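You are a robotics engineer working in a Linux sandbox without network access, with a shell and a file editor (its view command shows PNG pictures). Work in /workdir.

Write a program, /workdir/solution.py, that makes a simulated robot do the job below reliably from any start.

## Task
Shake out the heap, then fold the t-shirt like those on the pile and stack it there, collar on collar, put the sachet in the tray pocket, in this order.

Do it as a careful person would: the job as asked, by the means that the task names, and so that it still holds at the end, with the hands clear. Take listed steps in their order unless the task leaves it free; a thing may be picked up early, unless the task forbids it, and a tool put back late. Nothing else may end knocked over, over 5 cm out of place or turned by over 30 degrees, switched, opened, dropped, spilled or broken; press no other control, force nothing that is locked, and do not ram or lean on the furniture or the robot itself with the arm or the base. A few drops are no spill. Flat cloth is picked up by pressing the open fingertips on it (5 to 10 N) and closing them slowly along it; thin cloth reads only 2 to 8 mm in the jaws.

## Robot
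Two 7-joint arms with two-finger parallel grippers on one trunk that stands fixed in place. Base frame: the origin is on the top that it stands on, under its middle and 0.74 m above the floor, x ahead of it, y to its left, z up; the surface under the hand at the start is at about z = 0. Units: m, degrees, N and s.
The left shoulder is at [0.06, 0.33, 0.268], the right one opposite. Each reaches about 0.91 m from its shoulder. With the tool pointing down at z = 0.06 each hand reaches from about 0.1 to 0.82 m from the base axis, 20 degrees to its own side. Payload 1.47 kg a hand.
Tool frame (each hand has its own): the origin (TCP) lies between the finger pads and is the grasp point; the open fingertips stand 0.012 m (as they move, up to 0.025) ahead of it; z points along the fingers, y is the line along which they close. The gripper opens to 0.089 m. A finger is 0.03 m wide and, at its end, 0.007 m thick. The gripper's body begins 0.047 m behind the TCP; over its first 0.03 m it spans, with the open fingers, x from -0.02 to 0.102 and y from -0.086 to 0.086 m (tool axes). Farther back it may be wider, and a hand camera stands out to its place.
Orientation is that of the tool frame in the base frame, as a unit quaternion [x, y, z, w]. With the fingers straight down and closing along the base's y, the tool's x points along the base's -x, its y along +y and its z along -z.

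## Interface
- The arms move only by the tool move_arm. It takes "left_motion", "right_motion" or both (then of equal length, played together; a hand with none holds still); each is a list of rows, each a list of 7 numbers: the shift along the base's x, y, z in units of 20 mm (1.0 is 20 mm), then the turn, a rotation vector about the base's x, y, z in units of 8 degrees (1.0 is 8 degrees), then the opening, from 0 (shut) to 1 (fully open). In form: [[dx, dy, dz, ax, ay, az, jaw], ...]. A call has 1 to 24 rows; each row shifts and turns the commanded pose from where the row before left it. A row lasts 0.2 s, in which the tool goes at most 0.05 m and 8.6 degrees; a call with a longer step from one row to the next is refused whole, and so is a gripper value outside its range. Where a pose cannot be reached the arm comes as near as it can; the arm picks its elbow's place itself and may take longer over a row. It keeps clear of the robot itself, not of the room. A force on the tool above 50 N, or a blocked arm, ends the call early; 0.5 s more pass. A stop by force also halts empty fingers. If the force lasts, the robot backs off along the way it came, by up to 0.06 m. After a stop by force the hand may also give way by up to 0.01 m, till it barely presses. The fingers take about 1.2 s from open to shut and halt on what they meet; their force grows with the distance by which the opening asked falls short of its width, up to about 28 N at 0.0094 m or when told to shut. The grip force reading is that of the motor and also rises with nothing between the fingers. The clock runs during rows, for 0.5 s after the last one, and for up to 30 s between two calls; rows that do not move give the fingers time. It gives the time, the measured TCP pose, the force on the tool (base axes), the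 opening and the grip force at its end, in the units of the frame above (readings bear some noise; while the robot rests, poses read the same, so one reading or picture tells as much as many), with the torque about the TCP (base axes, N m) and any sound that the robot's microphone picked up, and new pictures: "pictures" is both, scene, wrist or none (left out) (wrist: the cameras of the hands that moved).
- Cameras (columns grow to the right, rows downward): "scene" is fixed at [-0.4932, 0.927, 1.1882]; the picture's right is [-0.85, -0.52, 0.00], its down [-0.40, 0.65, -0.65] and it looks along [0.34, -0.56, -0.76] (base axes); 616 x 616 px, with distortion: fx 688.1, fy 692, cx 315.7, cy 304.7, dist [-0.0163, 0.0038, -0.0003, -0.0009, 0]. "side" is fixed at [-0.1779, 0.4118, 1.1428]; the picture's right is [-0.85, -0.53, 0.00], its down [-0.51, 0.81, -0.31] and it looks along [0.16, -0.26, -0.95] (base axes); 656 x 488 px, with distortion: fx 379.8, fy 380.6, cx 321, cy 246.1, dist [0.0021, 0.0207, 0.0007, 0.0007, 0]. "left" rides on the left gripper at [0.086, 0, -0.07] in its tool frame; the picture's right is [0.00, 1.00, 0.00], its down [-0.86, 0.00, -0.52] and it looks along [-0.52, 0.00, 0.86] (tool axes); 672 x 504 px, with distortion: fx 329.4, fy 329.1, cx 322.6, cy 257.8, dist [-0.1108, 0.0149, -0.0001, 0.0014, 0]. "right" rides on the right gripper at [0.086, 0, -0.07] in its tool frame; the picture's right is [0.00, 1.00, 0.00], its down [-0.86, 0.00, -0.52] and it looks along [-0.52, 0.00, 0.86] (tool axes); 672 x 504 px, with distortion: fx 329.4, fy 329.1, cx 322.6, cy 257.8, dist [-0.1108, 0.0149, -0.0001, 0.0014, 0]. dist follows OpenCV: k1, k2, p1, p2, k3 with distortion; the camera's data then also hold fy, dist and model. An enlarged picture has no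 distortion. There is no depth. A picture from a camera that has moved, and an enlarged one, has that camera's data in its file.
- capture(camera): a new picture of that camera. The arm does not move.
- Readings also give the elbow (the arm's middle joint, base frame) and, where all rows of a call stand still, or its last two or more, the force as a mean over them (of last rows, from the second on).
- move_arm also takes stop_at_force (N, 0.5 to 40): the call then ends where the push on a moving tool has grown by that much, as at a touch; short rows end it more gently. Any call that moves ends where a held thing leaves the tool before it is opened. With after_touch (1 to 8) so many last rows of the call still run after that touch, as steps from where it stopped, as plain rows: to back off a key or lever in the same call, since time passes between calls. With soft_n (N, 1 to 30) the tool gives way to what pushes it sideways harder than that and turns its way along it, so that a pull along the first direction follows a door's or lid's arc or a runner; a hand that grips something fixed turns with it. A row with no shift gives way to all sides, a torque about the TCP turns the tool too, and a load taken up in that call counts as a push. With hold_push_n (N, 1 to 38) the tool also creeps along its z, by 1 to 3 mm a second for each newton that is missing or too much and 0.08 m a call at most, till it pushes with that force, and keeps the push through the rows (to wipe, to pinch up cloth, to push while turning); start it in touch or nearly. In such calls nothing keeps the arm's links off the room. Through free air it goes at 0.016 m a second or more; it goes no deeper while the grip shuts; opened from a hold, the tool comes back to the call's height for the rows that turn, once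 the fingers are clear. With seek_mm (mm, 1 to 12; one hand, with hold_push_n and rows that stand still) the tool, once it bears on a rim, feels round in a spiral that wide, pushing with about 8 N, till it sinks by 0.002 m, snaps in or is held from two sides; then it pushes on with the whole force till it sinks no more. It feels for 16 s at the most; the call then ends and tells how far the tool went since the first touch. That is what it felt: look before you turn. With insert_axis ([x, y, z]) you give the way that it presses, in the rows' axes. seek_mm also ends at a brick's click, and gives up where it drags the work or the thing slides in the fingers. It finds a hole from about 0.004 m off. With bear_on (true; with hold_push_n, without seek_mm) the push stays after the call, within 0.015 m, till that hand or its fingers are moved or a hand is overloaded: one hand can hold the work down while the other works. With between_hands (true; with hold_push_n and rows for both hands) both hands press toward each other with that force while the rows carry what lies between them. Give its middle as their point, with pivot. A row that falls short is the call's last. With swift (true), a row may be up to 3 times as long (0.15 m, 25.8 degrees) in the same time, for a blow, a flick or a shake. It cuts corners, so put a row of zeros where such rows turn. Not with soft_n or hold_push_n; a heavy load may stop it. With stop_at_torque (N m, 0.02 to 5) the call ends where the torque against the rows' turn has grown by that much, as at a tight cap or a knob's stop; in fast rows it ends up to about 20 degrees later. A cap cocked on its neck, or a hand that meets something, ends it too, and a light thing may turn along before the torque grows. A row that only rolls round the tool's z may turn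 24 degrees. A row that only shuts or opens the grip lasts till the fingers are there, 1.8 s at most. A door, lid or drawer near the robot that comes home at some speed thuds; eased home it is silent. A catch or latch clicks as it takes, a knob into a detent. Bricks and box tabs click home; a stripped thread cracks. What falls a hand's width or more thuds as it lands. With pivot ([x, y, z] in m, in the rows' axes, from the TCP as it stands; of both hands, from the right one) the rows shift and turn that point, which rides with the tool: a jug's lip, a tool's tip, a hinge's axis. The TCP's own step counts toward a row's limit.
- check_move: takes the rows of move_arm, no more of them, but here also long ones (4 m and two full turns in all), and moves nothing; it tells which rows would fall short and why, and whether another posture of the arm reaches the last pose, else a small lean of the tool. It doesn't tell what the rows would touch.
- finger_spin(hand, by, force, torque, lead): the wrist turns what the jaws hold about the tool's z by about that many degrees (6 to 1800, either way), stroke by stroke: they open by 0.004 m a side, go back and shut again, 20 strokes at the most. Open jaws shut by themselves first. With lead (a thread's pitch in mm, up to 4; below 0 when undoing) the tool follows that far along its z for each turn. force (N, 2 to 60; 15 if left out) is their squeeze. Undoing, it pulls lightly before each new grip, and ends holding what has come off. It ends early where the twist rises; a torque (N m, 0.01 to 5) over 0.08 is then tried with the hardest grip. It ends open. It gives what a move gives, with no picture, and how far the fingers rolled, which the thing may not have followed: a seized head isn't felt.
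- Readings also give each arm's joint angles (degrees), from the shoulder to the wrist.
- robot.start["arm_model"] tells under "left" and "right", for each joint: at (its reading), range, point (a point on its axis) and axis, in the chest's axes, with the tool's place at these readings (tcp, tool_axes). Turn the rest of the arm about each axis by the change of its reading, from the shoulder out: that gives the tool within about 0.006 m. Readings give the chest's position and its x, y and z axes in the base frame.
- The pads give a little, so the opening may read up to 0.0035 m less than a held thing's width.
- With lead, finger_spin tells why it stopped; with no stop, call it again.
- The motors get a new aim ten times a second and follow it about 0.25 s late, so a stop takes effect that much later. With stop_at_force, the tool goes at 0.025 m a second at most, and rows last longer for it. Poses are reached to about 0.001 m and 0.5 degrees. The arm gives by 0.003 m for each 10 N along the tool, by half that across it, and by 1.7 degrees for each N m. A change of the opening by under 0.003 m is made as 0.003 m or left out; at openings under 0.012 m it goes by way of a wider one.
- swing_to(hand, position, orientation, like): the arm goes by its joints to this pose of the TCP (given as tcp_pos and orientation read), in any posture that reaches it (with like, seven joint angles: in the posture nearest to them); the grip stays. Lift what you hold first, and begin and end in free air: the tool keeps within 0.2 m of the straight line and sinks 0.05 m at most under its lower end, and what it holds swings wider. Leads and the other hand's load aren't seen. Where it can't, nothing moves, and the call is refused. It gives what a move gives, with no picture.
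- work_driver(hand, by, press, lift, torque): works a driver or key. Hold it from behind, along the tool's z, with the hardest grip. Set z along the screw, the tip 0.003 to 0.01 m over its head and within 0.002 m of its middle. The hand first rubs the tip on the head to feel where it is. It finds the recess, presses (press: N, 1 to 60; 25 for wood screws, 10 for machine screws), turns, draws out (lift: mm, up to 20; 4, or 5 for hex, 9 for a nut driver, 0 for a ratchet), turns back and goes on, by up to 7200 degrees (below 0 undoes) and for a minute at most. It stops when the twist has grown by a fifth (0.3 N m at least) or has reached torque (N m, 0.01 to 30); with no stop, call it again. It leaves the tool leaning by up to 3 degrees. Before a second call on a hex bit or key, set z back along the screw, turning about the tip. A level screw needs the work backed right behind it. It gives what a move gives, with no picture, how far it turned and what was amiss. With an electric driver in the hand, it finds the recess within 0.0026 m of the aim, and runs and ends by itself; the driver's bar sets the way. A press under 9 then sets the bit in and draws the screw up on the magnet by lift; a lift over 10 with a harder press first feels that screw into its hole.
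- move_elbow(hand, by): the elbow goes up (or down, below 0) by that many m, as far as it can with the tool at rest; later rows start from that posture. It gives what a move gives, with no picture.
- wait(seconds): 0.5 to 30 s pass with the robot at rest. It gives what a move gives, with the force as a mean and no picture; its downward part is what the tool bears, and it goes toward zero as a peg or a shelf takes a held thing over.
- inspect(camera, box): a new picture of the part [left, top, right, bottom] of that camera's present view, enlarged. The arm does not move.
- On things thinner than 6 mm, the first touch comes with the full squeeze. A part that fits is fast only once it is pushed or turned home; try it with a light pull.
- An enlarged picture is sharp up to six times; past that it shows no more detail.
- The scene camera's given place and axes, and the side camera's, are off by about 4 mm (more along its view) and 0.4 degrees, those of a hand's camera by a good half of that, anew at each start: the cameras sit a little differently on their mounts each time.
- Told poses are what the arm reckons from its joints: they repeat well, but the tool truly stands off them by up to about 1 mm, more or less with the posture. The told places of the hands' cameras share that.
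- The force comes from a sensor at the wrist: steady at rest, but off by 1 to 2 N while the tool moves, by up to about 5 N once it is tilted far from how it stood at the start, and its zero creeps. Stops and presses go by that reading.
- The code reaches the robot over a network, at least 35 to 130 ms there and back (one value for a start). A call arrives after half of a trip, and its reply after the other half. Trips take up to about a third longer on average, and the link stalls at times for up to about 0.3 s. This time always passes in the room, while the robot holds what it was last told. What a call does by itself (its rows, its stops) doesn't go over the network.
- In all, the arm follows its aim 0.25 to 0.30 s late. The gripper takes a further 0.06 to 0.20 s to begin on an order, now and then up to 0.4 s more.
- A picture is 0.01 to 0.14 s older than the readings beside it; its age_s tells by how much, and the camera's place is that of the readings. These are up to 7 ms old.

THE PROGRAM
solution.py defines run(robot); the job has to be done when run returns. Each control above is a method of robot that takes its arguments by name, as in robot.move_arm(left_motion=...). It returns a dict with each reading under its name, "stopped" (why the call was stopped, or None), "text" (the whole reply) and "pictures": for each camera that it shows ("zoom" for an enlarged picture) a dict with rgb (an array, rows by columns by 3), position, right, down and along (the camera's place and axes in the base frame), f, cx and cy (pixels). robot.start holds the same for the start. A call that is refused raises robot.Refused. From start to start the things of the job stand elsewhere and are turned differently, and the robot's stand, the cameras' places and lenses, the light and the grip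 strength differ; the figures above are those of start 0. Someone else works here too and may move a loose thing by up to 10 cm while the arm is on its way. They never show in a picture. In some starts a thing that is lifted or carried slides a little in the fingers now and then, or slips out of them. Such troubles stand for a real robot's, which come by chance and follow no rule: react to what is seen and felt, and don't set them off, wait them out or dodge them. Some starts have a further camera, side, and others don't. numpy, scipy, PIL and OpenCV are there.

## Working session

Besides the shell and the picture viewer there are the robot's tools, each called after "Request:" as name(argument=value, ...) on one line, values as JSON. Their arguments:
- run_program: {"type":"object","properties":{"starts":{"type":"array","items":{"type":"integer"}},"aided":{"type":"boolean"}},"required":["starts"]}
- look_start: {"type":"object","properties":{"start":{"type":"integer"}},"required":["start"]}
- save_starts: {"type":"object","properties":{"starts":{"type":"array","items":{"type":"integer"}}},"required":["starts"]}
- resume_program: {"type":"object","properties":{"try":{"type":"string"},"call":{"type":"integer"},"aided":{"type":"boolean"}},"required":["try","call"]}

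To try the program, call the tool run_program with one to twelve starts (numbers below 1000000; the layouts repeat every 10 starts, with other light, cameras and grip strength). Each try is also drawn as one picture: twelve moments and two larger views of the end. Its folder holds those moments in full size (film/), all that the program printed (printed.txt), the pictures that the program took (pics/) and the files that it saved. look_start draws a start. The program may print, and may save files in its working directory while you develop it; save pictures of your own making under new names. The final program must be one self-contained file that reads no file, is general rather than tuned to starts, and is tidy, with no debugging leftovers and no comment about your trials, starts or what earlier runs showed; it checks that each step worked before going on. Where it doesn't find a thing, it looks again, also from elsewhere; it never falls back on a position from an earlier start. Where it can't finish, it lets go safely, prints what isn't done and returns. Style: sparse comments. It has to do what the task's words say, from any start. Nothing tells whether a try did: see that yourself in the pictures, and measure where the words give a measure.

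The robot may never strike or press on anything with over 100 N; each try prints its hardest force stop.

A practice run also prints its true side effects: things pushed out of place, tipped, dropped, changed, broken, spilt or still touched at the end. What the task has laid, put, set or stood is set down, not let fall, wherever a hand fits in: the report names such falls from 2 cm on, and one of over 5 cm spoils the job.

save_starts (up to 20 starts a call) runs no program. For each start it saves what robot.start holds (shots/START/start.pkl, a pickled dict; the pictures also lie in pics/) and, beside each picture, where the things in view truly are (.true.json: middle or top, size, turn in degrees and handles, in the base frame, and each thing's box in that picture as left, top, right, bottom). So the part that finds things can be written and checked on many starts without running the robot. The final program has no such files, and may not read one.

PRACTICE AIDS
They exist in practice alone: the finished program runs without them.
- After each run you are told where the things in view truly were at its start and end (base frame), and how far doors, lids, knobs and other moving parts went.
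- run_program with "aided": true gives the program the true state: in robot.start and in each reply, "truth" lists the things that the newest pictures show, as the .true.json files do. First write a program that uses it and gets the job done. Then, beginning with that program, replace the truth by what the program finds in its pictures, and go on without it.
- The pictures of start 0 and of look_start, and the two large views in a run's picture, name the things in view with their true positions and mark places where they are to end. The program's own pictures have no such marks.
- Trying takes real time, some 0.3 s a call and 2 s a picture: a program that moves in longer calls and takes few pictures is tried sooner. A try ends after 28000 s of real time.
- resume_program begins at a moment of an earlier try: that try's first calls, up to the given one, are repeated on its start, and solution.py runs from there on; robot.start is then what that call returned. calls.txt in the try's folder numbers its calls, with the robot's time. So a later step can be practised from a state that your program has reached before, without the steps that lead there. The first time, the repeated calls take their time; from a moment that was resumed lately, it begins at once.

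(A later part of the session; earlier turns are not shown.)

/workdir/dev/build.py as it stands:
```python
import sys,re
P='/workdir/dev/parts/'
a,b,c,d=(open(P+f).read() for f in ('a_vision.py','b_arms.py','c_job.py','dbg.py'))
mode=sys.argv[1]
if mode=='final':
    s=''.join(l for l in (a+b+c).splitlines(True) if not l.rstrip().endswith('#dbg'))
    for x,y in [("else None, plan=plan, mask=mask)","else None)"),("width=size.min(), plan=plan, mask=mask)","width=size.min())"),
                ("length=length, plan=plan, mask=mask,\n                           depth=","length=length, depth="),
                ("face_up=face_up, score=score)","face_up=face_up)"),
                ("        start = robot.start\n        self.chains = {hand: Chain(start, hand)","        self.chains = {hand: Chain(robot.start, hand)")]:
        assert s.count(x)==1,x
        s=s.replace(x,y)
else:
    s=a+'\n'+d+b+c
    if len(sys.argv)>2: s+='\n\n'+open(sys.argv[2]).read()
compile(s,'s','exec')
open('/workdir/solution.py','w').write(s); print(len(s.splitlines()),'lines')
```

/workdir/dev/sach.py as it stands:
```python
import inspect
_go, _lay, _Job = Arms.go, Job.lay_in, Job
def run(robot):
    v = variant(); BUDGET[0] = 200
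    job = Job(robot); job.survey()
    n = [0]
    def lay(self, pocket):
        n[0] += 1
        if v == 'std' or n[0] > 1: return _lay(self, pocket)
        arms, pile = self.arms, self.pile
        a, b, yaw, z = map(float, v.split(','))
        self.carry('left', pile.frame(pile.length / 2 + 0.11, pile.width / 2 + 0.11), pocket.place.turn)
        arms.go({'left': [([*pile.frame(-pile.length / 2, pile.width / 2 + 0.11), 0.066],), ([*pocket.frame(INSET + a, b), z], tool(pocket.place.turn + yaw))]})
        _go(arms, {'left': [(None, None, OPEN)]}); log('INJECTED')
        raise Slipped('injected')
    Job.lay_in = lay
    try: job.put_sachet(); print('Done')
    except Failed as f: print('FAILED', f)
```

```bash
cd /workdir; cat dev/parts/b_arms.py; ls runs | tail -30
```

```text
# ---------------------------------------------------------------- arms

def tool(yaw, pitch=0.0, roll=0.0):
    """Fingers down, closing across the yaw, camera behind it; pitch and roll tip the fingers along and across the yaw."""
    return Rot.from_euler('ZYX', [yaw, -pitch, roll], degrees=True) * Rot.from_quat([0, 1, 0, 0])


class Chain:
    """Kinematics of one arm, used to choose its posture."""

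    def __init__(self, start, hand):
        model, chest = start['arm_model'][hand], np.array(start['chest position'])
        self.rest, self.range, self.side = np.array(model['at']), np.array(model['range']), SIDE[hand]
        self.points, self.tcp = np.array(model['point']) + chest, np.array(model['tcp']) + chest
        self.axes = np.array(model['axis']) / np.linalg.norm(model['axis'], axis=1)[:, None]
        self.tool = Rot.from_matrix(np.array(model['tool_axes']).T).as_matrix()

    def forward(self, joints):
        turn, shift, points, axes = np.eye(3), np.zeros(3), [], []
        steps = Rot.from_rotvec(self.axes * np.radians(joints - self.rest)[:, None]).as_matrix()
        for point, axis, step in zip(self.points, self.axes, steps):
            points.append(turn @ point + shift)
            axes.append(turn @ axis)
            shift, turn = shift + turn @ (point - step @ point), turn @ step
        return turn @ self.tcp + shift, turn @ self.tool, np.array(points), np.array(axes)

    def balls(self, joints):
        """The arm and its open gripper as balls: their middles and radii."""
        tcp, turn, points, _ = self.forward(joints)
        spine = np.vstack([points[[0, 2, 3, 5, 6]], tcp - 0.09 * turn[:, 2]])
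        arm = np.linspace(spine[:-1], spine[1:], 8).reshape(-1, 3)
        hand = tcp + np.array([[0.08, 0, -0.08], [0, 0.06, -0.07], [0, -0.06, -0.07], [0, 0.035, -0.01], [0, -0.035, -0.01]]) @ turn.T
        return np.vstack([arm, hand]), np.r_[[0.05] * len(arm), [0.03] * len(hand)]

    def solve(self, position, orientation, swivel=0.0):
        """Elbow-up joint angles for a pose, and by how much they miss it."""
        goal, found = orientation.as_matrix(), []
        bearing = -self.side * heading(position - 0.2 * goal[:, 2] - self.points[0])
        for roll in (0, -120, 120):
            joints = np.array([bearing, -10, 0, 110, 0, 70, roll])
            for _ in range(60):
                tcp, turn, points, axes = self.forward(joints)
                error = np.r_[position - tcp, 0.3 * Rot.from_matrix(goal @ turn.T).as_rotvec(),
                              0.01 * np.radians(swivel - joints[2])]
                jacobian = np.vstack([np.cross(axes, tcp - points).T, 0.3 * axes.T, 0.01 * np.eye(7)[2]])
                step = np.degrees(np.linalg.solve(jacobian.T @ jacobian + 1e-5 * np.eye(7), jacobian.T @ error))
                step *= min(1, 20 / (abs(step).max() + 1e-9))
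                joints = np.clip(joints + step, self.range[:, 0] + 2, self.range[:, 1] - 2)
                if abs(step).max() < 0.02:
                    break
            found.append((joints, np.linalg.norm(error[:6])))
        return min(found, key=lambda f: f[1] + 2e-6 * abs(f[0][[4, 6]]).sum())


class Arms:
    def __init__(self, robot):
        self.robot, self.now, self.wall = robot, robot.start, np.inf
        start = robot.start
        if 'arm_model' not in start: start = pickle.load(open('/workdir/shots/4/start.pkl', 'rb'))  #dbg
        self.chains = {hand: Chain(start, hand) for hand in SIDE}
        self.jaw = {hand: self.width(hand) for hand in SIDE}
        self.gains = {hand: 1.0 for hand in SIDE}

    def call(self, name, **arguments):
        t0 = time.time()  #dbg
        if COUNT[0] > BUDGET[0]: raise SystemExit('call budget')  #dbg
        try:
            reply = getattr(self.robot, name)(**arguments)
        except self.robot.Refused as refusal:
            log('refused', name, arguments.get('hand'), arguments.get('position'), str(refusal)[:150])  #dbg
            if 'may have moved' in str(refusal):
                self.now = self.robot.wait(seconds=0.5)
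            raise Failed(str(refusal)) from None
        trace(name, arguments, reply, time.time() - t0)  #dbg
        if 'left_tcp_pos' in reply:
            self.now = reply
        return reply

    def position(self, hand):
        return np.array(self.now[hand + '_tcp_pos'])

    def orientation(self, hand):
        return Rot.from_quat(self.now[hand + '_orientation'])

    def width(self, hand):
        return self.now[hand + '_gripper_width']

    def joints(self, hand):
        return np.array(self.now[hand + '_joint angles'])

    def gap(self, joints):
        """The room between the arms at these joint angles."""
        (left, r), (right, s) = (self.chains[hand].balls(joints[hand]) for hand in SIDE)
        return (np.linalg.norm(left[:, None] - right, axis=2) - r[:, None] - s).min()

    def polar(self, hand, at, yaw=None):
        """Bearing and distance of a place from the arm's base, and the wrist's twist for a yaw there (0 to 360)."""
        if yaw is None:
            yaw = heading(-self.orientation(hand).apply([1, 0, 0]))
        offset = at[:2] - self.chains[hand].points[0, :2]
        return np.array([heading(offset), np.linalg.norm(offset), (yaw - heading(offset)) % 360])

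    def holds(self, hand):
        return self.jaw[hand] < 0.001 < self.width(hand)

    def grips_hard(self, hand):
        return self.now[hand + '_grip_force'] > 8

    def check_hold(self, hands):
        for hand in hands:
            if not self.holds(hand):
                raise Failed(f'the {hand} hand holds nothing')

    def off_wall(self, position, orientation, jaw):
        """The position, drawn back as far as the gripper needs to clear the wall."""
        half = 0.066 + 0.24 * jaw
        body = [[x, side * y, z] for x, y, z in ((0.106, 0.025, -0.08), (0.02, half, -0.06), (-0.02, half, -0.06), (-0.06, 0, -0.15))
                for side in (1, -1)]
        return np.array([min(position[0], self.wall - 0.004 - orientation.apply(body)[:, 0].max()), *position[1:]])

    @staticmethod
    def motion(rows):
        rows = np.array(rows) / [0.02, 0.02, 0.02, 8, 8, 8, OPEN]
        rows[:, 6] = rows[:, 6].clip(0, 1)
        return rows.tolist()

    def play(self, rows, **options):
        """Rows of (shift in m, turn in degrees, opening in m) for each hand; tells whether an asked-for touch ended them."""
        for first in range(0, len(next(iter(rows.values()))), 24):
            motions = {hand + '_motion': self.motion(r[first:first + 24]) for hand, r in rows.items()}
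            stopped = self.call('move_arm', **motions, pictures='none', **options)['stopped']
            self.jaw.update({hand: motions[hand + '_motion'][-1][6] * OPEN for hand in rows})
            if stopped and 'as was asked' in stopped:
                return True
            if stopped:
                raise (Slipped if 'left the tool' in stopped else Failed)(stopped)
        return False

    def plan(self, paths, speed, turn):
        """Rows through each hand's way points (position, orientation, opening); what is None or left out stays."""
        here = {hand: (self.position(hand), self.orientation(hand), self.jaw[hand]) for hand in paths}
        rows = {hand: [] for hand in paths}
        for points in zip(*paths.values()):
            there, steps = {}, {}
            for hand, point in zip(paths, points):
                position, orientation, jaw = (old if new is None else new for old, new in zip(here[hand], (*point, None, None)))
                position = self.off_wall(position, orientation, max(jaw, here[hand][2]))
                there[hand] = position, orientation, jaw
                steps[hand] = np.r_[position - here[hand][0], (orientation * here[hand][1].inv()).as_rotvec(degrees=True)]
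            seconds = max(max(np.linalg.norm(s[:3]) / speed, np.linalg.norm(s[3:]) / turn) for s in steps.values())
            count = max(1, int(np.ceil(seconds / 0.2)))
            for hand in paths:
                rows[hand] += [[*steps[hand] / count, jaw] for jaw in np.linspace(here[hand][2], there[hand][2], count + 1)[1:]]
            here = there
        return rows, {hand: here[hand][0] for hand in paths}

    def go(self, paths, speed=0.24, **options):
        rows, ends = self.plan(paths, speed, 42)
        touched = self.play(rows, **options)
        if not touched and any(np.linalg.norm(self.position(hand) - ends[hand]) > 0.015 for hand in paths):
            raise Failed('a hand fell short of its place')
        return touched

    def can_go(self, hand, path):
        rows = self.motion(self.plan({hand: path}, 2.0, 600)[0][hand])
        return 'every row is in reach' in self.call('check_move', **{hand + '_motion': rows})['text']

    def reaches(self, hand, position, orientation):
        return self.chains[hand].solve(np.array(position), orientation)[1] < 0.002

    def stands(self, hand, position, orientation):
        return np.linalg.norm(position - self.position(hand)) + 0.1 * (orientation * self.orientation(hand).inv()).magnitude() < 0.006

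    def posture(self, hand, position, orientation, swivel=0.0):
        return self.chains[hand].solve(np.array(position), orientation, swivel)[0]

    def swing(self, hand, position, orientation, swivel=0.0):
        def to(at):
            return self.call('swing_to', hand=hand, position=[float(x) for x in at], orientation=orientation.as_quat().tolist(),
                             like=self.posture(hand, at, orientation, swivel).tolist())['stopped']

        if self.stands(hand, position, orientation):
            return
        try:
            stopped = to(position)
        except Failed:
            stopped = to((self.position(hand) + position) / 2) or to(position)
        if stopped:
            raise Failed(stopped)

    @staticmethod
    def aside(hand):
        return [0.33, 0.3 * SIDE[hand] + 0.05, 0.27], tool(OUTSIDE[hand])

    def park(self, hand):
        self.swing(hand, *self.aside(hand))

    def room(self, hand, pose):
        """By how much a swing keeps farther from the other arm than a safe gap, or than the gap it starts with."""
        here = {each: self.joints(each) for each in SIDE}
        gaps = [self.gap({**here, hand: joints}) for joints in np.linspace(here[hand], self.posture(hand, *pose), 12)]
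        return min(gaps) - min(0.055, gaps[0] - 0.005)

    def place(self, poses):
        """Swings the hands to their poses; where the other arm is in the first one's way, it makes room."""
        rooms = {hand: self.room(hand, pose) for hand, pose in poses.items()}
        first = next((hand for hand in poses if rooms[hand] > 0), max(poses, key=rooms.get))
        if rooms[first] < min(-0.008, self.room(OTHER[first], self.aside(OTHER[first]))):
            log('park for', first, rooms)  #dbg
            self.park(OTHER[first])
        order = sorted(poses, key=lambda hand: hand != first)
        try:
            for hand in order:
                self.swing(hand, *poses[hand])
        except Failed:
            self.park(OTHER[hand])
            for each in sorted(poses, key=lambda each: each != hand):
                self.swing(each, *poses[each])

    @staticmethod
    def viewpoint(target, distance, yaw=180, tilt=0):
        """The pose in which the hand's camera looks at the target, tipped from straight down toward the yaw."""
        orientation = tool(yaw, tilt - 31.2)
        return np.array(target) - orientation.apply(np.array([-0.518, 0, 0.855]) * distance + [0.086, 0, -0.07]), orientation

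    def picture(self, hand):
        pic = self.call('capture', camera=hand)['pictures'][hand]
        return dict(pic, rgb=pic['rgb'] * self.gains[hand], holding=self.jaw[hand] < OPEN - 0.005)

    def look(self, hand, *view):
        self.place({hand: self.viewpoint(*view)})
        return self.picture(hand)

    def rise(self, hands, floor=0.0):
        """Straight up, then open and back from the wall; cloth that clings to a finger may drop off on the way."""
        for _ in range(3):
            paths = {}
            for hand in hands:
                x, y, z = self.position(hand)
                paths[hand] = [([x, y, max(z, floor + 0.11)],), ([min(x, 0.5), y, max(z, floor + 0.16)], None, OPEN)]
            with suppress(Slipped):
                self.play(self.plan(paths, 0.24, 42)[0])
                return

    def can_pinch(self, grips):
        joints = {hand: self.posture(hand, [*at, 0.06], tool(yaw)) for hand, (at, _, yaw) in grips.items()}
        return all(0.23 < self.polar(hand, at)[1] < 0.715 for hand, (at, _, _) in grips.items()) and self.gap(joints) > -0.003

    def pinch(self, grips, opening=0.045, keep=1.0, floor=0.0, swivel=None):
        """Picks up cloth with each hand at (place, direction into the cloth, yaw).

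        With keep at 1 the inner finger stays where it is and the outer one gathers the edge toward it.
        """
        turns = {hand: tool(yaw, 0, 3 * np.sin(np.radians(inward - yaw))) for hand, (_, inward, yaw) in grips.items()}
        self.place({hand: ([min(at[0], 0.54), at[1], floor + 0.15], turns[hand], (swivel or {}).get(hand, 0))
                    for hand, (at, _, _) in grips.items()})
        for deeper in (0, 0.01):
            paths, rows = {}, {}
            for hand, (at, inward, _) in grips.items():
                at, step = at + deeper * unit(inward), unit(inward) * max(keep * (opening - 0.004) / 12, 0.0002)
                paths[hand] = [([*at, floor + 0.085], turns[hand], opening), ([*at, floor + 0.031],)]
                rows[hand] = ([[0] * 6 + [opening]] * 2 + [[*step, 0, 0, 0, 0, jaw] for jaw in np.linspace(opening, 0, 7)[1:]]
                              + [[0] * 7])
            self.go(paths)
            self.play(rows, hold_push_n=6)
            grips = {hand: grips[hand] for hand in grips if not self.holds(hand)}
            if not grips:
                return
        raise Failed('the cloth was not picked up')

    def slide(self, hand, at, yaw, stops, end_yaw):
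        """Presses the open fingertips on cloth and slides it along the table through the stops; gives the way it went."""
        self.place({hand: ([min(at[0], 0.54), at[1], 0.15], tool(yaw))})
        self.go({hand: [([*at, 0.085], None, OPEN), ([*at, 0.029],)]})
        with suppress(Slipped):
            self.play({hand: [[0] * 6 + [OPEN]] * 8}, hold_push_n=6)
            path = [([*stop, self.position(hand)[2]], tool(end_yaw)) for stop in stops]
            self.play(self.plan({hand: path}, 0.14, 25)[0], hold_push_n=6)
        way = self.position(hand)[:2] - at
        self.rise([hand])
        return way

    def release(self, slides, gap, floor=0.0):
        """Opens a little and draws the fingers out level, which smooths the gathered cloth."""
        self.go({hand: [(None, None, self.width(hand) + gap)] for hand in slides})
        with suppress(Slipped):
            self.go({hand: [(self.position(hand) + slide,)] for hand, slide in slides.items()}, speed=0.08)
        self.rise(slides, floor)
043_start132
043_start133
043_start134
043_start135
043_start136
043_start137
044_start30
044_start31
044_start32
044_start33
044_start34
044_start35
044_start36
044_start37
044_start38
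044_start39
044_start40
044_start41
045_start30
045_start31
045_start32
045_start33
045_start34
045_start35
045_start36
045_start37
045_start38
045_start39
045_start43
045_start45
```

```bash
cd /workdir; for s in 36 45; do head -2 runs/045_start$s/printed.txt; done; python dev/build.py dev dev/sach.py; echo "0,0.105,0,0.066 0,0.115,0,0.066 0,0.125,0,0.066 0,0.11,20,0.066 std std std std std std std std" > dev/queue.txt; cp -r dev/parts dev/parts_v9
```

```text
variant 0,0.105,0,0.066
Taking the sachet again: injected
variant 0,0.115,0,0.066
Taking the sachet again: injected
1325 lines
```

Request:
run_program(starts=[36,45,31,32,33,34,30,37,38,39])

```text
start 36: the program ran to its end; ended at 159 s after 95 calls; force stops 0; side effects: none; picture: runs/046_start36/film.png
truly, at the start (base frame, m): blue t-shirt middle [0.345, -0.198, 0.028], its own corners (two of the hem, then the upper outer ends) [[0.281, -0.183, 0.002], [0.314, -0.269, 0.002], [0.345, -0.295, 0.001], [0.297, -0.118, 0.001]], the middle of its top edge [0.446, -0.214, 0.002], 20% lying open; sachet middle [0.092, -0.159, 0.011], turned -86.0 degrees; tray pocket top [0.019, 0.575, 0.008], turned 88.0 degrees
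truly, at the end (base frame, m): blue t-shirt middle [0.345, -0.198, 0.028], its own corners (two of the hem, then the upper outer ends) [[0.281, -0.183, 0.002], [0.314, -0.269, 0.002], [0.345, -0.295, 0.001], [0.297, -0.118, 0.001]], the middle of its top edge [0.446, -0.214, 0.002], 20% lying open; sachet middle [0.018, 0.59, 0.019], turned 178.0 degrees; tray pocket top [0.019, 0.575, 0.008], turned 88.0 degrees; folded t-shirt middle [0.185, 0.568, 0.039], turned -91.0 degrees; linen tray middle [0.144, 0.571, 0.013], turned -92.0 degrees; folded t-shirt middle [0.193, 0.568, 0.018], turned -92.0 degrees
variant 0,0.125,0,0.066
Taking the sachet again: injected
Done

start 45: the program ran to its end; ended at 89 s after 51 calls; force stops 0; side effects: none; picture: runs/046_start45/film.png
truly, at the start (base frame, m): blue t-shirt middle [0.339, -0.179, 0.028], its own corners (two of the hem, then the upper outer ends) [[0.278, -0.157, 0.002], [0.3, -0.246, 0.002], [0.329, -0.275, 0.001], [0.301, -0.094, 0.001]], the middle of its top edge [0.437, -0.206, 0.002], 20% lying open; sachet middle [0.072, -0.156, 0.011], turned -75.0 degrees; tray pocket top [0.022, 0.523, 0.008], turned 106.0 degrees; lid board middle [0.519, 0.135, 0.746], turned -90.0 degrees
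truly, at the end (base frame, m): blue t-shirt middle [0.339, -0.179, 0.028], its own corners (two of the hem, then the upper outer ends) [[0.278, -0.157, 0.002], [0.3, -0.246, 0.002], [0.329, -0.275, 0.001], [0.301, -0.094, 0.001]], the middle of its top edge [0.437, -0.206, 0.002], 20% lying open; sachet middle [0.002, 0.574, 0.019], turned -164.0 degrees; tray pocket top [0.022, 0.523, 0.008], turned 106.0 degrees; folded t-shirt middle [0.183, 0.566, 0.039], turned -74.0 degrees; linen tray middle [0.143, 0.557, 0.013], turned -74.0 degrees; folded t-shirt middle [0.191, 0.573, 0.018], turned -75.0 degrees
variant std
Done

start 31: the program ran to its end; ended at 93 s after 57 calls; force stops 0; side effects: none; picture: runs/046_start31/film.png
truly, at the start (base frame, m): blue t-shirt middle [0.324, -0.181, 0.028], its own corners (two of the hem, then the upper outer ends) [[0.259, -0.176, 0.002], [0.305, -0.256, 0.002], [0.34, -0.276, 0.001], [0.265, -0.109, 0.001]], the middle of its top edge [0.426, -0.181, 0.002], 21% lying open; sachet middle [0.081, -0.141, 0.011], turned -115.0 degrees; tray pocket top [-0.014, 0.533, 0.008], turned 95.0 degrees
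truly, at the end (base frame, m): blue t-shirt middle [0.324, -0.181, 0.028], its own corners (two of the hem, then the upper outer ends) [[0.259, -0.176, 0.002], [0.305, -0.256, 0.002], [0.34, -0.276, 0.001], [0.265, -0.109, 0.001]], the middle of its top edge [0.426, -0.181, 0.002], 21% lying open; sachet middle [-0.02, 0.614, 0.019], turned 5.0 degrees; tray pocket top [-0.014, 0.533, 0.008], turned 95.0 degrees; folded t-shirt middle [0.152, 0.546, 0.039], turned -84.0 degrees; linen tray middle [0.111, 0.545, 0.013], turned -85.0 degrees; folded t-shirt middle [0.162, 0.553, 0.018], turned -85.0 degrees
variant 0,0.115,0,0.066
Taking the sachet again: injected
Done

start 32: the program ran to its end; ended at 85 s after 51 calls; force stops 0; side effects: none; picture: runs/046_start32/film.png
truly, at the start (base frame, m): blue t-shirt middle [0.322, -0.241, 0.028], its own corners (two of the hem, then the upper outer ends) [[0.263, -0.212, 0.002], [0.276, -0.303, 0.002], [0.301, -0.335, 0.001], [0.293, -0.152, 0.001]], the middle of its top edge [0.417, -0.279, 0.002], 20% lying open; sachet middle [0.063, -0.142, 0.011], turned -123.0 degrees; tray pocket top [0.008, 0.574, 0.008], turned 88.0 degrees; crank wheel middle [0.434, 0.2, 0.775], turned -90.0 degrees; lid board middle [0.519, 0.135, 0.746], turned -90.0 degrees
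truly, at the end (base frame, m): blue t-shirt middle [0.322, -0.241, 0.028], its own corners (two of the hem, then the upper outer ends) [[0.263, -0.212, 0.002], [0.276, -0.303, 0.002], [0.301, -0.335, 0.001], [0.293, -0.152, 0.001]], the middle of its top edge [0.417, -0.279, 0.002], 20% lying open; sachet middle [0.008, 0.587, 0.019], turned -2.0 degrees; tray pocket top [0.008, 0.574, 0.008], turned 88.0 degrees; folded t-shirt middle [0.174, 0.565, 0.039], turned -92.0 degrees; linen tray middle [0.132, 0.569, 0.013], turned -92.0 degrees; folded t-shirt middle [0.181, 0.565, 0.018], turned -93.0 degrees
variant std
Done

start 33: the program ran to its end; ended at 95 s after 57 calls; force stops 0; side effects: none; picture: runs/046_start33/film.png
truly, at the start (base frame, m): blue t-shirt middle [0.326, -0.269, 0.028], its own corners (two of the hem, then the upper outer ends) [[0.264, -0.249, 0.002], [0.289, -0.337, 0.002], [0.318, -0.366, 0.001], [0.286, -0.185, 0.001]], the middle of its top edge [0.425, -0.294, 0.002], 20% lying open; sachet middle [0.097, -0.112, 0.011], turned -103.0 degrees; tray pocket top [-0.013, 0.545, 0.008], turned 100.0 degrees; crank wheel middle [0.434, 0.2, 0.775], turned -90.0 degrees; lid board middle [0.519, 0.135, 0.746], turned -90.0 degrees
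truly, at the end (base frame, m): blue t-shirt middle [0.326, -0.269, 0.028], its own corners (two of the hem, then the upper outer ends) [[0.264, -0.249, 0.002], [0.289, -0.337, 0.002], [0.318, -0.366, 0.001], [0.286, -0.185, 0.001]], the middle of its top edge [0.425, -0.294, 0.002], 20% lying open; sachet middle [-0.029, 0.625, 0.019], turned 11.0 degrees; tray pocket top [-0.013, 0.545, 0.008], turned 100.0 degrees; folded t-shirt middle [0.152, 0.57, 0.039], turned -80.0 degrees; linen tray middle [0.111, 0.566, 0.013], turned -80.0 degrees; folded t-shirt middle [0.161, 0.579, 0.018], turned -81.0 degrees
variant 0,0.11,20,0.066
Taking the sachet again: injected
Done

start 34: the program ran to its end; ended at 87 s after 51 calls; force stops 0; side effects: none; picture: runs/046_start34/film.png
truly, at the start (base frame, m): blue t-shirt middle [0.336, -0.162, 0.028], its own corners (two of the hem, then the upper outer ends) [[0.272, -0.146, 0.002], [0.304, -0.233, 0.002], [0.335, -0.259, 0.001], [0.289, -0.081, 0.001]], the middle of its top edge [0.436, -0.179, 0.002], 20% lying open; sachet middle [0.11, -0.163, 0.011], turned -64.0 degrees; tray pocket top [-0.015, 0.571, 0.008], turned 93.0 degrees; crank wheel middle [0.434, 0.2, 0.775], turned -90.0 degrees; lid board middle [0.519, 0.135, 0.746], turned -90.0 degrees
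truly, at the end (base frame, m): blue t-shirt middle [0.336, -0.162, 0.028], its own corners (two of the hem, then the upper outer ends) [[0.272, -0.146, 0.002], [0.304, -0.233, 0.002], [0.335, -0.259, 0.001], [0.289, -0.081, 0.001]], the middle of its top edge [0.436, -0.179, 0.002], 20% lying open; sachet middle [-0.017, 0.585, 0.019], turned -177.0 degrees; tray pocket top [-0.015, 0.571, 0.008], turned 93.0 degrees; folded t-shirt middle [0.152, 0.577, 0.039], turned -86.0 degrees; linen tray middle [0.11, 0.577, 0.013], turned -87.0 degrees; folded t-shirt middle [0.161, 0.581, 0.018], turned -88.0 degrees
variant std
Done

start 30: the program ran to its end; ended at 96 s after 57 calls; force stops 0; side effects: none; picture: runs/046_start30/film.png
truly, at the start (base frame, m): blue t-shirt middle [0.323, -0.261, 0.028], its own corners (two of the hem, then the upper outer ends) [[0.26, -0.244, 0.002], [0.29, -0.331, 0.002], [0.32, -0.357, 0.001], [0.278, -0.179, 0.001]], the middle of its top edge [0.423, -0.28, 0.002], 20% lying open; sachet middle [0.075, -0.155, 0.011], turned -110.0 degrees; tray pocket top [0.001, 0.541, 0.008], turned 92.0 degrees
truly, at the end (base frame, m): blue t-shirt middle [0.323, -0.261, 0.028], its own corners (two of the hem, then the upper outer ends) [[0.26, -0.244, 0.002], [0.29, -0.331, 0.002], [0.32, -0.357, 0.001], [0.278, -0.179, 0.001]], the middle of its top edge [0.423, -0.28, 0.002], 20% lying open; sachet middle [-0.003, 0.623, 0.019], turned 2.0 degrees; tray pocket top [0.001, 0.541, 0.008], turned 92.0 degrees; folded t-shirt middle [0.168, 0.544, 0.039], turned -88.0 degrees; linen tray middle [0.126, 0.545, 0.013], turned -88.0 degrees; folded t-shirt middle [0.177, 0.547, 0.018], turned -89.0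 degrees
variant 0,0.105,0,0.066
Taking the sachet again: injected
Done

start 37: the program ran to its end; ended at 89 s after 51 calls; force stops 0; side effects: none; picture: runs/046_start37/film.png
truly, at the start (base frame, m): blue t-shirt middle [0.342, -0.175, 0.028], its own corners (two of the hem, then the upper outer ends) [[0.281, -0.15, 0.002], [0.3, -0.24, 0.002], [0.327, -0.27, 0.001], [0.307, -0.088, 0.001]], the middle of its top edge [0.438, -0.206, 0.002], 21% lying open; sachet middle [0.076, -0.141, 0.011], turned -95.0 degrees; tray pocket top [-0.006, 0.576, 0.008], turned 88.0 degrees; lid board middle [0.519, 0.135, 0.746], turned -90.0 degrees
truly, at the end (base frame, m): blue t-shirt middle [0.342, -0.175, 0.028], its own corners (two of the hem, then the upper outer ends) [[0.281, -0.15, 0.002], [0.3, -0.24, 0.002], [0.327, -0.27, 0.001], [0.307, -0.088, 0.001]], the middle of its top edge [0.438, -0.206, 0.002], 21% lying open; sachet middle [-0.006, 0.589, 0.019], turned 178.0 degrees; tray pocket top [-0.006, 0.576, 0.008], turned 88.0 degrees; folded t-shirt middle [0.161, 0.569, 0.039], turned -91.0 degrees; linen tray middle [0.119, 0.573, 0.013], turned -92.0 degrees; folded t-shirt middle [0.168, 0.569, 0.018], turned -92.0 degrees
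variant std
Done

start 38: the program ran to its end; ended at 92 s after 52 calls; force stops 0; side effects: none; picture: runs/046_start38/film.png
truly, at the start (base frame, m): blue t-shirt middle [0.353, -0.16, 0.028], its own corners (two of the hem, then the upper outer ends) [[0.288, -0.159, 0.002], [0.338, -0.236, 0.002], [0.374, -0.255, 0.001], [0.29, -0.092, 0.001]], the middle of its top edge [0.455, -0.155, 0.002], 20% lying open; sachet middle [0.163, -0.142, 0.011], turned -110.0 degrees; tray pocket top [0.025, 0.549, 0.008], turned 88.0 degrees
truly, at the end (base frame, m): blue t-shirt middle [0.353, -0.16, 0.028], its own corners (two of the hem, then the upper outer ends) [[0.288, -0.159, 0.002], [0.338, -0.236, 0.002], [0.374, -0.255, 0.001], [0.29, -0.092, 0.001]], the middle of its top edge [0.455, -0.155, 0.002], 20% lying open; sachet middle [0.027, 0.598, 0.019], turned 177.0 degrees; tray pocket top [0.025, 0.549, 0.008], turned 88.0 degrees; folded t-shirt middle [0.191, 0.541, 0.039], turned -91.0 degrees; linen tray middle [0.15, 0.545, 0.013], turned -92.0 degrees; folded t-shirt middle [0.198, 0.541, 0.018], turned -93.0 degrees
variant std
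Done

start 39: the program ran to its end; ended at 84 s after 51 calls; force stops 0; side effects: none; picture: runs/046_start39/film.png
truly, at the start (base frame, m): blue t-shirt middle [0.36, -0.195, 0.028], its own corners (two of the hem, then the upper outer ends) [[0.295, -0.199, 0.002], [0.35, -0.272, 0.002], [0.388, -0.288, 0.001], [0.292, -0.131, 0.001]], the middle of its top edge [0.461, -0.183, 0.002], 20% lying open; sachet middle [0.069, -0.125, 0.011], turned -103.0 degrees; tray pocket top [-0.01, 0.545, 0.008], turned 99.0 degrees; lid board middle [0.519, 0.135, 0.746], turned -90.0 degrees
truly, at the end (base frame, m): blue t-shirt middle [0.36, -0.195, 0.028], its own corners (two of the hem, then the upper outer ends) [[0.295, -0.199, 0.002], [0.35, -0.272, 0.002], [0.388, -0.288, 0.001], [0.292, -0.131, 0.001]], the middle of its top edge [0.461, -0.183, 0.002], 20% lying open; sachet middle [-0.018, 0.581, 0.019], turned 8.0 degrees; tray pocket top [-0.01, 0.545, 0.008], turned 99.0 degrees; folded t-shirt middle [0.154, 0.569, 0.039], turned -80.0 degrees; linen tray middle [0.113, 0.565, 0.013], turned -81.0 degrees; folded t-shirt middle [0.163, 0.577, 0.018], turned -82.0 degrees
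variant std
Done
```

```bash
cd /workdir; python dev/build.py final; cp solution.py dev/final_047.py; grep -n "dbg\|log(\|show(\|open(\|pickle\|imwrite\|truth\|time\.\|COUNT\|BUDGET" solution.py; python - <<'E'
import ast,re,collections,builtins
s=open('/workdir/solution.py').read(); t=ast.parse(s)
names=collections.Counter(re.findall(r'[A-Za-z_]\w*',s))
defs=[n.name for n in ast.walk(t) if isinstance(n,(ast.FunctionDef,ast.ClassDef))]
print('once:',[d for d in defs if names[d]<2])
for f in ast.walk(t):
    if isinstance(f,ast.FunctionDef):
        st={n.id for n in ast.walk(f) if isinstance(n,ast.Name) and isinstance(n.ctx,ast.Store)}|{a.arg for a in f.args.args}
        ld={n.id for n in ast.walk(f) if isinstance(n,ast.Name) and isinstance(n.ctx,ast.Load)}
        u=st-ld-{'_','self'}
        if u: print(f.name,'unused',u)
allst={n.id for n in ast.walk(t) if isinstance(n,ast.Name) and isinstance(n.ctx,ast.Store)}|{a.arg for n in ast.walk(t) if isinstance(n,ast.arguments) for a in n.args+n.kwonlyargs+[x for x in (n.vararg,n.kwarg) if x]}|set(defs)|{ (a.asname or a.name) for n in ast.walk(t) if isinstance(n,(ast.Import,ast.ImportFrom)) for a in n.names}|{n.name for n in ast.walk(t) if isinstance(n,ast.ExceptHandler)}
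print('undefined',{n.id for n in ast.walk(t) if isinstance(n,ast.Name)}-allst-set(dir(builtins)))
print(max(map(len,s.splitlines())))
E
grep -n "#" solution.py; python -m pyflakes solution.py 2>&1 | head -3
```

```text
1216 lines
100:    return np.log(r + g + b + 20)
once: ['__call__']
pale unused {'g'}
undefined set()
141
16:BODY, SLEEVE = 0.87, 1.36  # half the width of a spread t-shirt, in widths of a folded one
53:# ---------------------------------------------------------------- pictures
276:        # The far edge is the one that was held, and a shirt held by its hem comes down in full.
361:# ---------------------------------------------------------------- arms
644:# ---------------------------------------------------------------- the job
651:MISHAPS = (Failed, ValueError, IndexError)  # the last two: a shape in a picture could not be measured
780:    # ------------------------------------------------------------ shaking out
822:            # Laid by one side, the shirt comes down with its hem where both hands reach it.
828:            # What trailed last hung lowest and is a true corner; it is paired with each of the held ends in turn.
858:        # Laid by its sleeves, a shirt on its back may hide the print under its shoulders.
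877:        # Only when lifted straight from its back do the sleeves curl so that they land on top, where a stroke turns them out.
950:    # ------------------------------------------------------------ folding
1005:    # ------------------------------------------------------------ stacking
1069:    # ------------------------------------------------------------ the sachet
1186:                # One that has slipped into the pocket is lifted and set down there, in one attempt.
python3.13: No module named pyflakes
```

Request:
run_program(starts=[138,139,140,141,142,143,144,145,146,147,148,149])

```text
start 138: the program ran to its end; ended at 311 s after 154 calls; force stops 0; side effects: none; picture: runs/047_start138/film.png
truly, at the start (base frame, m): blue t-shirt middle [0.353, -0.16, 0.028], its own corners (two of the hem, then the upper outer ends) [[0.288, -0.159, 0.002], [0.338, -0.236, 0.002], [0.374, -0.255, 0.001], [0.29, -0.092, 0.001]], the middle of its top edge [0.455, -0.155, 0.002], 20% lying open; sachet middle [0.163, -0.142, 0.011], turned -110.0 degrees; tray pocket top [0.025, 0.549, 0.008], turned 88.0 degrees
truly, at the end (base frame, m): blue t-shirt middle [0.175, 0.542, 0.063], its own corners (two of the hem, then the upper outer ends) [[0.244, 0.557, 0.057], [0.226, 0.507, 0.057], [0.222, 0.578, 0.075], [0.212, 0.51, 0.064]], the middle of its top edge [0.299, 0.537, 0.051], 29% lying open; sachet middle [0.024, 0.596, 0.019], turned 178.0 degrees; tray pocket top [0.025, 0.549, 0.008], turned 88.0 degrees; folded t-shirt middle [0.191, 0.541, 0.039], turned -91.0 degrees; linen tray middle [0.15, 0.545, 0.013], turned -92.0 degrees; folded t-shirt middle [0.198, 0.541, 0.018], turned -93.0 degrees
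Done.

start 139: the program ran to its end; ended at 296 s after 154 calls; force stops 0; side effects: none; picture: runs/047_start139/film.png
truly, at the start (base frame, m): blue t-shirt middle [0.36, -0.195, 0.028], its own corners (two of the hem, then the upper outer ends) [[0.295, -0.198, 0.002], [0.35, -0.272, 0.002], [0.388, -0.288, 0.001], [0.292, -0.131, 0.001]], the middle of its top edge [0.461, -0.182, 0.002], 20% lying open; sachet middle [0.069, -0.125, 0.011], turned -103.0 degrees; tray pocket top [-0.011, 0.545, 0.008], turned 99.0 degrees
truly, at the end (base frame, m): blue t-shirt middle [0.139, 0.572, 0.063], its own corners (two of the hem, then the upper outer ends) [[0.218, 0.617, 0.063], [0.225, 0.548, 0.057], [0.184, 0.606, 0.056], [0.111, 0.595, 0.06]], the middle of its top edge [0.256, 0.606, 0.051], 28% lying open; sachet middle [-0.017, 0.586, 0.019], turned 9.0 degrees; tray pocket top [-0.011, 0.545, 0.008], turned 99.0 degrees; folded t-shirt middle [0.154, 0.569, 0.039], turned -80.0 degrees; linen tray middle [0.113, 0.565, 0.013], turned -81.0 degrees; folded t-shirt middle [0.163, 0.577, 0.018], turned -82.0 degrees
Done.

start 140: the program ran to its end; ended at 331 s after 169 calls; force stops 0; side effects: none; picture: runs/047_start140/film.png
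truly, at the start (base frame, m): blue t-shirt middle [0.323, -0.261, 0.028], its own corners (two of the hem, then the upper outer ends) [[0.26, -0.244, 0.002], [0.29, -0.331, 0.002], [0.32, -0.357, 0.001], [0.278, -0.179, 0.001]], the middle of its top edge [0.423, -0.28, 0.002], 20% lying open; sachet middle [0.075, -0.155, 0.011], turned -110.0 degrees; tray pocket top [0.001, 0.541, 0.008], turned 92.0 degrees; lid board middle [0.519, 0.135, 0.746], turned -90.0 degrees; crank wheel middle [0.434, 0.2, 0.775], turned -90.0 degrees
truly, at the end (base frame, m): blue t-shirt middle [0.153, 0.542, 0.062], its own corners (two of the hem, then the upper outer ends) [[0.226, 0.579, 0.055], [0.221, 0.512, 0.06], [0.193, 0.57, 0.066], [0.201, 0.57, 0.054]], the middle of its top edge [0.281, 0.542, 0.058], 29% lying open; sachet middle [-0.002, 0.589, 0.019], turned 1.0 degrees; tray pocket top [0.001, 0.541, 0.008], turned 92.0 degrees; folded t-shirt middle [0.168, 0.544, 0.039], turned -88.0 degrees; linen tray middle [0.126, 0.545, 0.013], turned -88.0 degrees; folded t-shirt middle [0.177, 0.547, 0.018], turned -89.0 degrees
Done.

start 141: the program ran to its end; ended at 314 s after 164 calls; force stops 0; side effects: none; picture: runs/047_start141/film.png
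truly, at the start (base frame, m): blue t-shirt middle [0.325, -0.181, 0.028], its own corners (two of the hem, then the upper outer ends) [[0.259, -0.176, 0.002], [0.305, -0.256, 0.002], [0.34, -0.276, 0.001], [0.265, -0.109, 0.001]], the middle of its top edge [0.426, -0.181, 0.002], 21% lying open; sachet middle [0.081, -0.141, 0.011], turned -115.0 degrees; tray pocket top [-0.014, 0.533, 0.008], turned 95.0 degrees
truly, at the end (base frame, m): blue t-shirt middle [0.153, 0.551, 0.062], its own corners (two of the hem, then the upper outer ends) [[0.227, 0.593, 0.062], [0.231, 0.523, 0.057], [0.187, 0.599, 0.073], [0.192, 0.599, 0.061]], the middle of its top edge [0.269, 0.559, 0.043], 28% lying open; sachet middle [-0.021, 0.582, 0.019], turned 5.0 degrees; tray pocket top [-0.014, 0.533, 0.008], turned 95.0 degrees; folded t-shirt middle [0.152, 0.546, 0.039], turned -84.0 degrees; linen tray middle [0.111, 0.545, 0.013], turned -85.0 degrees; folded t-shirt middle [0.161, 0.553, 0.018], turned -85.0 degrees
Done.

start 142: the program ran to its end; ended at 367 s after 181 calls; force stops 0; side effects: none; picture: runs/047_start142/film.png
truly, at the start (base frame, m): blue t-shirt middle [0.322, -0.241, 0.028], its own corners (two of the hem, then the upper outer ends) [[0.263, -0.212, 0.002], [0.276, -0.303, 0.002], [0.301, -0.335, 0.001], [0.293, -0.152, 0.001]], the middle of its top edge [0.417, -0.279, 0.002], 20% lying open; sachet middle [0.063, -0.142, 0.011], turned -123.0 degrees; tray pocket top [0.008, 0.574, 0.008], turned 88.0 degrees
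truly, at the end (base frame, m): blue t-shirt middle [0.163, 0.57, 0.062], its own corners (two of the hem, then the upper outer ends) [[0.206, 0.597, 0.058], [0.226, 0.543, 0.06], [0.225, 0.62, 0.06], [0.221, 0.565, 0.053]], the middle of its top edge [0.295, 0.556, 0.046], 30% lying open; sachet middle [0.007, 0.59, 0.019], turned 177.0 degrees; tray pocket top [0.008, 0.574, 0.008], turned 88.0 degrees; folded t-shirt middle [0.174, 0.565, 0.039], turned -92.0 degrees; linen tray middle [0.132, 0.569, 0.013], turned -92.0 degrees; folded t-shirt middle [0.181, 0.565, 0.018], turned -93.0 degrees
Taking the sachet again: stopped in row 4 (left hand): the held thing left the tool; the commanded pose is now the measured one
Done.

start 143: the program ran to its end; ended at 320 s after 164 calls; force stops 0; side effects: none; picture: runs/047_start143/film.png
truly, at the start (base frame, m): blue t-shirt middle [0.326, -0.269, 0.028], its own corners (two of the hem, then the upper outer ends) [[0.264, -0.249, 0.002], [0.289, -0.337, 0.002], [0.318, -0.366, 0.001], [0.286, -0.185, 0.001]], the middle of its top edge [0.425, -0.294, 0.002], 20% lying open; sachet middle [0.097, -0.112, 0.011], turned -103.0 degrees; tray pocket top [-0.013, 0.545, 0.008], turned 100.0 degrees
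truly, at the end (base frame, m): blue t-shirt middle [0.141, 0.573, 0.062], its own corners (two of the hem, then the upper outer ends) [[0.219, 0.625, 0.057], [0.212, 0.561, 0.06], [0.168, 0.617, 0.062], [0.187, 0.567, 0.054]], the middle of its top edge [0.26, 0.598, 0.051], 27% lying open; sachet middle [-0.02, 0.584, 0.019], turned 9.0 degrees; tray pocket top [-0.013, 0.545, 0.008], turned 100.0 degrees; folded t-shirt middle [0.152, 0.57, 0.039], turned -80.0 degrees; linen tray middle [0.111, 0.566, 0.013], turned -80.0 degrees; folded t-shirt middle [0.161, 0.579, 0.018], turned -81.0 degrees
Done.

start 144: the program ran to its end; ended at 322 s after 163 calls; force stops 0; side effects: none; picture: runs/047_start144/film.png
truly, at the start (base frame, m): blue t-shirt middle [0.336, -0.162, 0.028], its own corners (two of the hem, then the upper outer ends) [[0.272, -0.146, 0.002], [0.304, -0.233, 0.002], [0.335, -0.259, 0.001], [0.289, -0.081, 0.001]], the middle of its top edge [0.436, -0.179, 0.002], 20% lying open; sachet middle [0.11, -0.163, 0.011], turned -64.0 degrees; tray pocket top [-0.015, 0.571, 0.008], turned 93.0 degrees
truly, at the end (base frame, m): blue t-shirt middle [0.14, 0.584, 0.062], its own corners (two of the hem, then the upper outer ends) [[0.225, 0.618, 0.055], [0.217, 0.557, 0.058], [0.171, 0.629, 0.069], [0.143, 0.642, 0.058]], the middle of its top edge [0.258, 0.603, 0.051], 27% lying open; sachet middle [-0.014, 0.582, 0.019], turned -178.0 degrees; tray pocket top [-0.015, 0.571, 0.008], turned 93.0 degrees; folded t-shirt middle [0.152, 0.577, 0.039], turned -86.0 degrees; linen tray middle [0.11, 0.577, 0.013], turned -87.0 degrees; folded t-shirt middle [0.161, 0.581, 0.018], turned -88.0 degrees
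Done.

start 145: the program ran to its end; ended at 317 s after 154 calls; force stops 0; side effects: none; picture: runs/047_start145/film.png
truly, at the start (base frame, m): blue t-shirt middle [0.339, -0.179, 0.028], its own corners (two of the hem, then the upper outer ends) [[0.278, -0.157, 0.002], [0.3, -0.246, 0.002], [0.329, -0.275, 0.001], [0.301, -0.094, 0.001]], the middle of its top edge [0.437, -0.206, 0.002], 20% lying open; sachet middle [0.072, -0.156, 0.011], turned -75.0 degrees; tray pocket top [0.022, 0.523, 0.008], turned 106.0 degrees; lid board middle [0.519, 0.135, 0.746], turned -90.0 degrees; crank wheel middle [0.434, 0.2, 0.775], turned -90.0 degrees
truly, at the end (base frame, m): blue t-shirt middle [0.173, 0.569, 0.063], its own corners (two of the hem, then the upper outer ends) [[0.257, 0.619, 0.062], [0.268, 0.559, 0.058], [0.199, 0.603, 0.066], [0.151, 0.579, 0.054]], the middle of its top edge [0.289, 0.594, 0.053], 27% lying open; sachet middle [0.008, 0.572, 0.019], turned -164.0 degrees; tray pocket top [0.022, 0.523, 0.008], turned 106.0 degrees; folded t-shirt middle [0.183, 0.566, 0.039], turned -74.0 degrees; linen tray middle [0.143, 0.557, 0.013], turned -74.0 degrees; folded t-shirt middle [0.191, 0.573, 0.018], turned -75.0 degrees
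Done.

start 146: the program ran to its end; ended at 370 s after 186 calls; force stops 1, the hardest at 50 N; side effects: none; picture: runs/047_start146/film.png
truly, at the start (base frame, m): blue t-shirt middle [0.345, -0.198, 0.028], its own corners (two of the hem, then the upper outer ends) [[0.281, -0.183, 0.002], [0.314, -0.269, 0.002], [0.345, -0.295, 0.001], [0.297, -0.118, 0.001]], the middle of its top edge [0.446, -0.214, 0.002], 20% lying open; sachet middle [0.092, -0.159, 0.011], turned -86.0 degrees; tray pocket top [0.019, 0.575, 0.008], turned 88.0 degrees; lid board middle [0.519, 0.135, 0.746], turned -90.0 degrees
truly, at the end (base frame, m): blue t-shirt middle [0.176, 0.573, 0.063], its own corners (two of the hem, then the upper outer ends) [[0.266, 0.59, 0.064], [0.255, 0.539, 0.06], [0.218, 0.517, 0.059], [0.164, 0.656, 0.058]], the middle of its top edge [0.293, 0.576, 0.051], 26% lying open; sachet middle [0.018, 0.593, 0.019], turned 178.0 degrees; tray pocket top [0.019, 0.575, 0.008], turned 88.0 degrees; folded t-shirt middle [0.185, 0.568, 0.039], turned -91.0 degrees; linen tray middle [0.144, 0.571, 0.013], turned -92.0 degrees; folded t-shirt middle [0.193, 0.568, 0.018], turned -92.0 degrees
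Shaking out again: stopped in row 2 (right hand): the force on the tool passed its limit at 50 N (the readings are from after the stop); the commanded pose is now the measured one
Done.

start 147: the program ran to its end; ended at 314 s after 153 calls; force stops 0; side effects: none; picture: runs/047_start147/film.png
truly, at the start (base frame, m): blue t-shirt middle [0.342, -0.175, 0.028], its own corners (two of the hem, then the upper outer ends) [[0.281, -0.15, 0.002], [0.3, -0.24, 0.002], [0.327, -0.27, 0.001], [0.307, -0.088, 0.001]], the middle of its top edge [0.438, -0.206, 0.002], 21% lying open; sachet middle [0.076, -0.141, 0.011], turned -95.0 degrees; tray pocket top [-0.006, 0.576, 0.008], turned 88.0 degrees
truly, at the end (base frame, m): blue t-shirt middle [0.147, 0.57, 0.063], its own corners (two of the hem, then the upper outer ends) [[0.219, 0.597, 0.065], [0.213, 0.539, 0.064], [0.2, 0.571, 0.057], [0.145, 0.6, 0.055]], the middle of its top edge [0.271, 0.562, 0.051], 28% lying open; sachet middle [-0.008, 0.584, 0.019], turned 178.0 degrees; tray pocket top [-0.006, 0.576, 0.008], turned 88.0 degrees; folded t-shirt middle [0.161, 0.569, 0.039], turned -91.0 degrees; linen tray middle [0.119, 0.573, 0.013], turned -92.0 degrees; folded t-shirt middle [0.168, 0.569, 0.018], turned -92.0 degrees
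Done.

start 148: the program ran to its end; ended at 346 s after 165 calls; force stops 0; side effects: none; picture: runs/047_start148/film.png
truly, at the start (base frame, m): blue t-shirt middle [0.353, -0.16, 0.028], its own corners (two of the hem, then the upper outer ends) [[0.288, -0.159, 0.002], [0.338, -0.236, 0.002], [0.374, -0.255, 0.001], [0.29, -0.092, 0.001]], the middle of its top edge [0.455, -0.155, 0.002], 20% lying open; sachet middle [0.163, -0.142, 0.011], turned -110.0 degrees; tray pocket top [0.025, 0.549, 0.008], turned 88.0 degrees
truly, at the end (base frame, m): blue t-shirt middle [0.183, 0.545, 0.062], its own corners (two of the hem, then the upper outer ends) [[0.267, 0.572, 0.062], [0.252, 0.509, 0.062], [0.218, 0.574, 0.059], [0.155, 0.591, 0.059]], the middle of its top edge [0.304, 0.542, 0.051], 27% lying open; sachet middle [0.027, 0.596, 0.019], turned 178.0 degrees; tray pocket top [0.025, 0.549, 0.008], turned 88.0 degrees; folded t-shirt middle [0.191, 0.541, 0.039], turned -91.0 degrees; linen tray middle [0.15, 0.545, 0.013], turned -92.0 degrees; folded t-shirt middle [0.198, 0.541, 0.018], turned -93.0 degrees
Done.

start 149: the program ran to its end; ended at 327 s after 164 calls; force stops 0; side effects: none; picture: runs/047_start149/film.png
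truly, at the start (base frame, m): blue t-shirt middle [0.36, -0.195, 0.028], its own corners (two of the hem, then the upper outer ends) [[0.295, -0.199, 0.002], [0.35, -0.272, 0.002], [0.388, -0.288, 0.001], [0.292, -0.131, 0.001]], the middle of its top edge [0.461, -0.183, 0.002], 20% lying open; sachet middle [0.069, -0.125, 0.011], turned -103.0 degrees; tray pocket top [-0.01, 0.545, 0.008], turned 99.0 degrees
truly, at the end (base frame, m): blue t-shirt middle [0.147, 0.57, 0.062], its own corners (two of the hem, then the upper outer ends) [[0.212, 0.619, 0.058], [0.206, 0.547, 0.057], [0.182, 0.617, 0.07], [0.165, 0.627, 0.058]], the middle of its top edge [0.273, 0.589, 0.046], 29% lying open; sachet middle [-0.018, 0.583, 0.019], turned 9.0 degrees; tray pocket top [-0.01, 0.545, 0.008], turned 99.0 degrees; folded t-shirt middle [0.154, 0.569, 0.039], turned -80.0 degrees; linen tray middle [0.113, 0.565, 0.013], turned -81.0 degrees; folded t-shirt middle [0.163, 0.577, 0.018], turned -82.0 degrees
Done.
```

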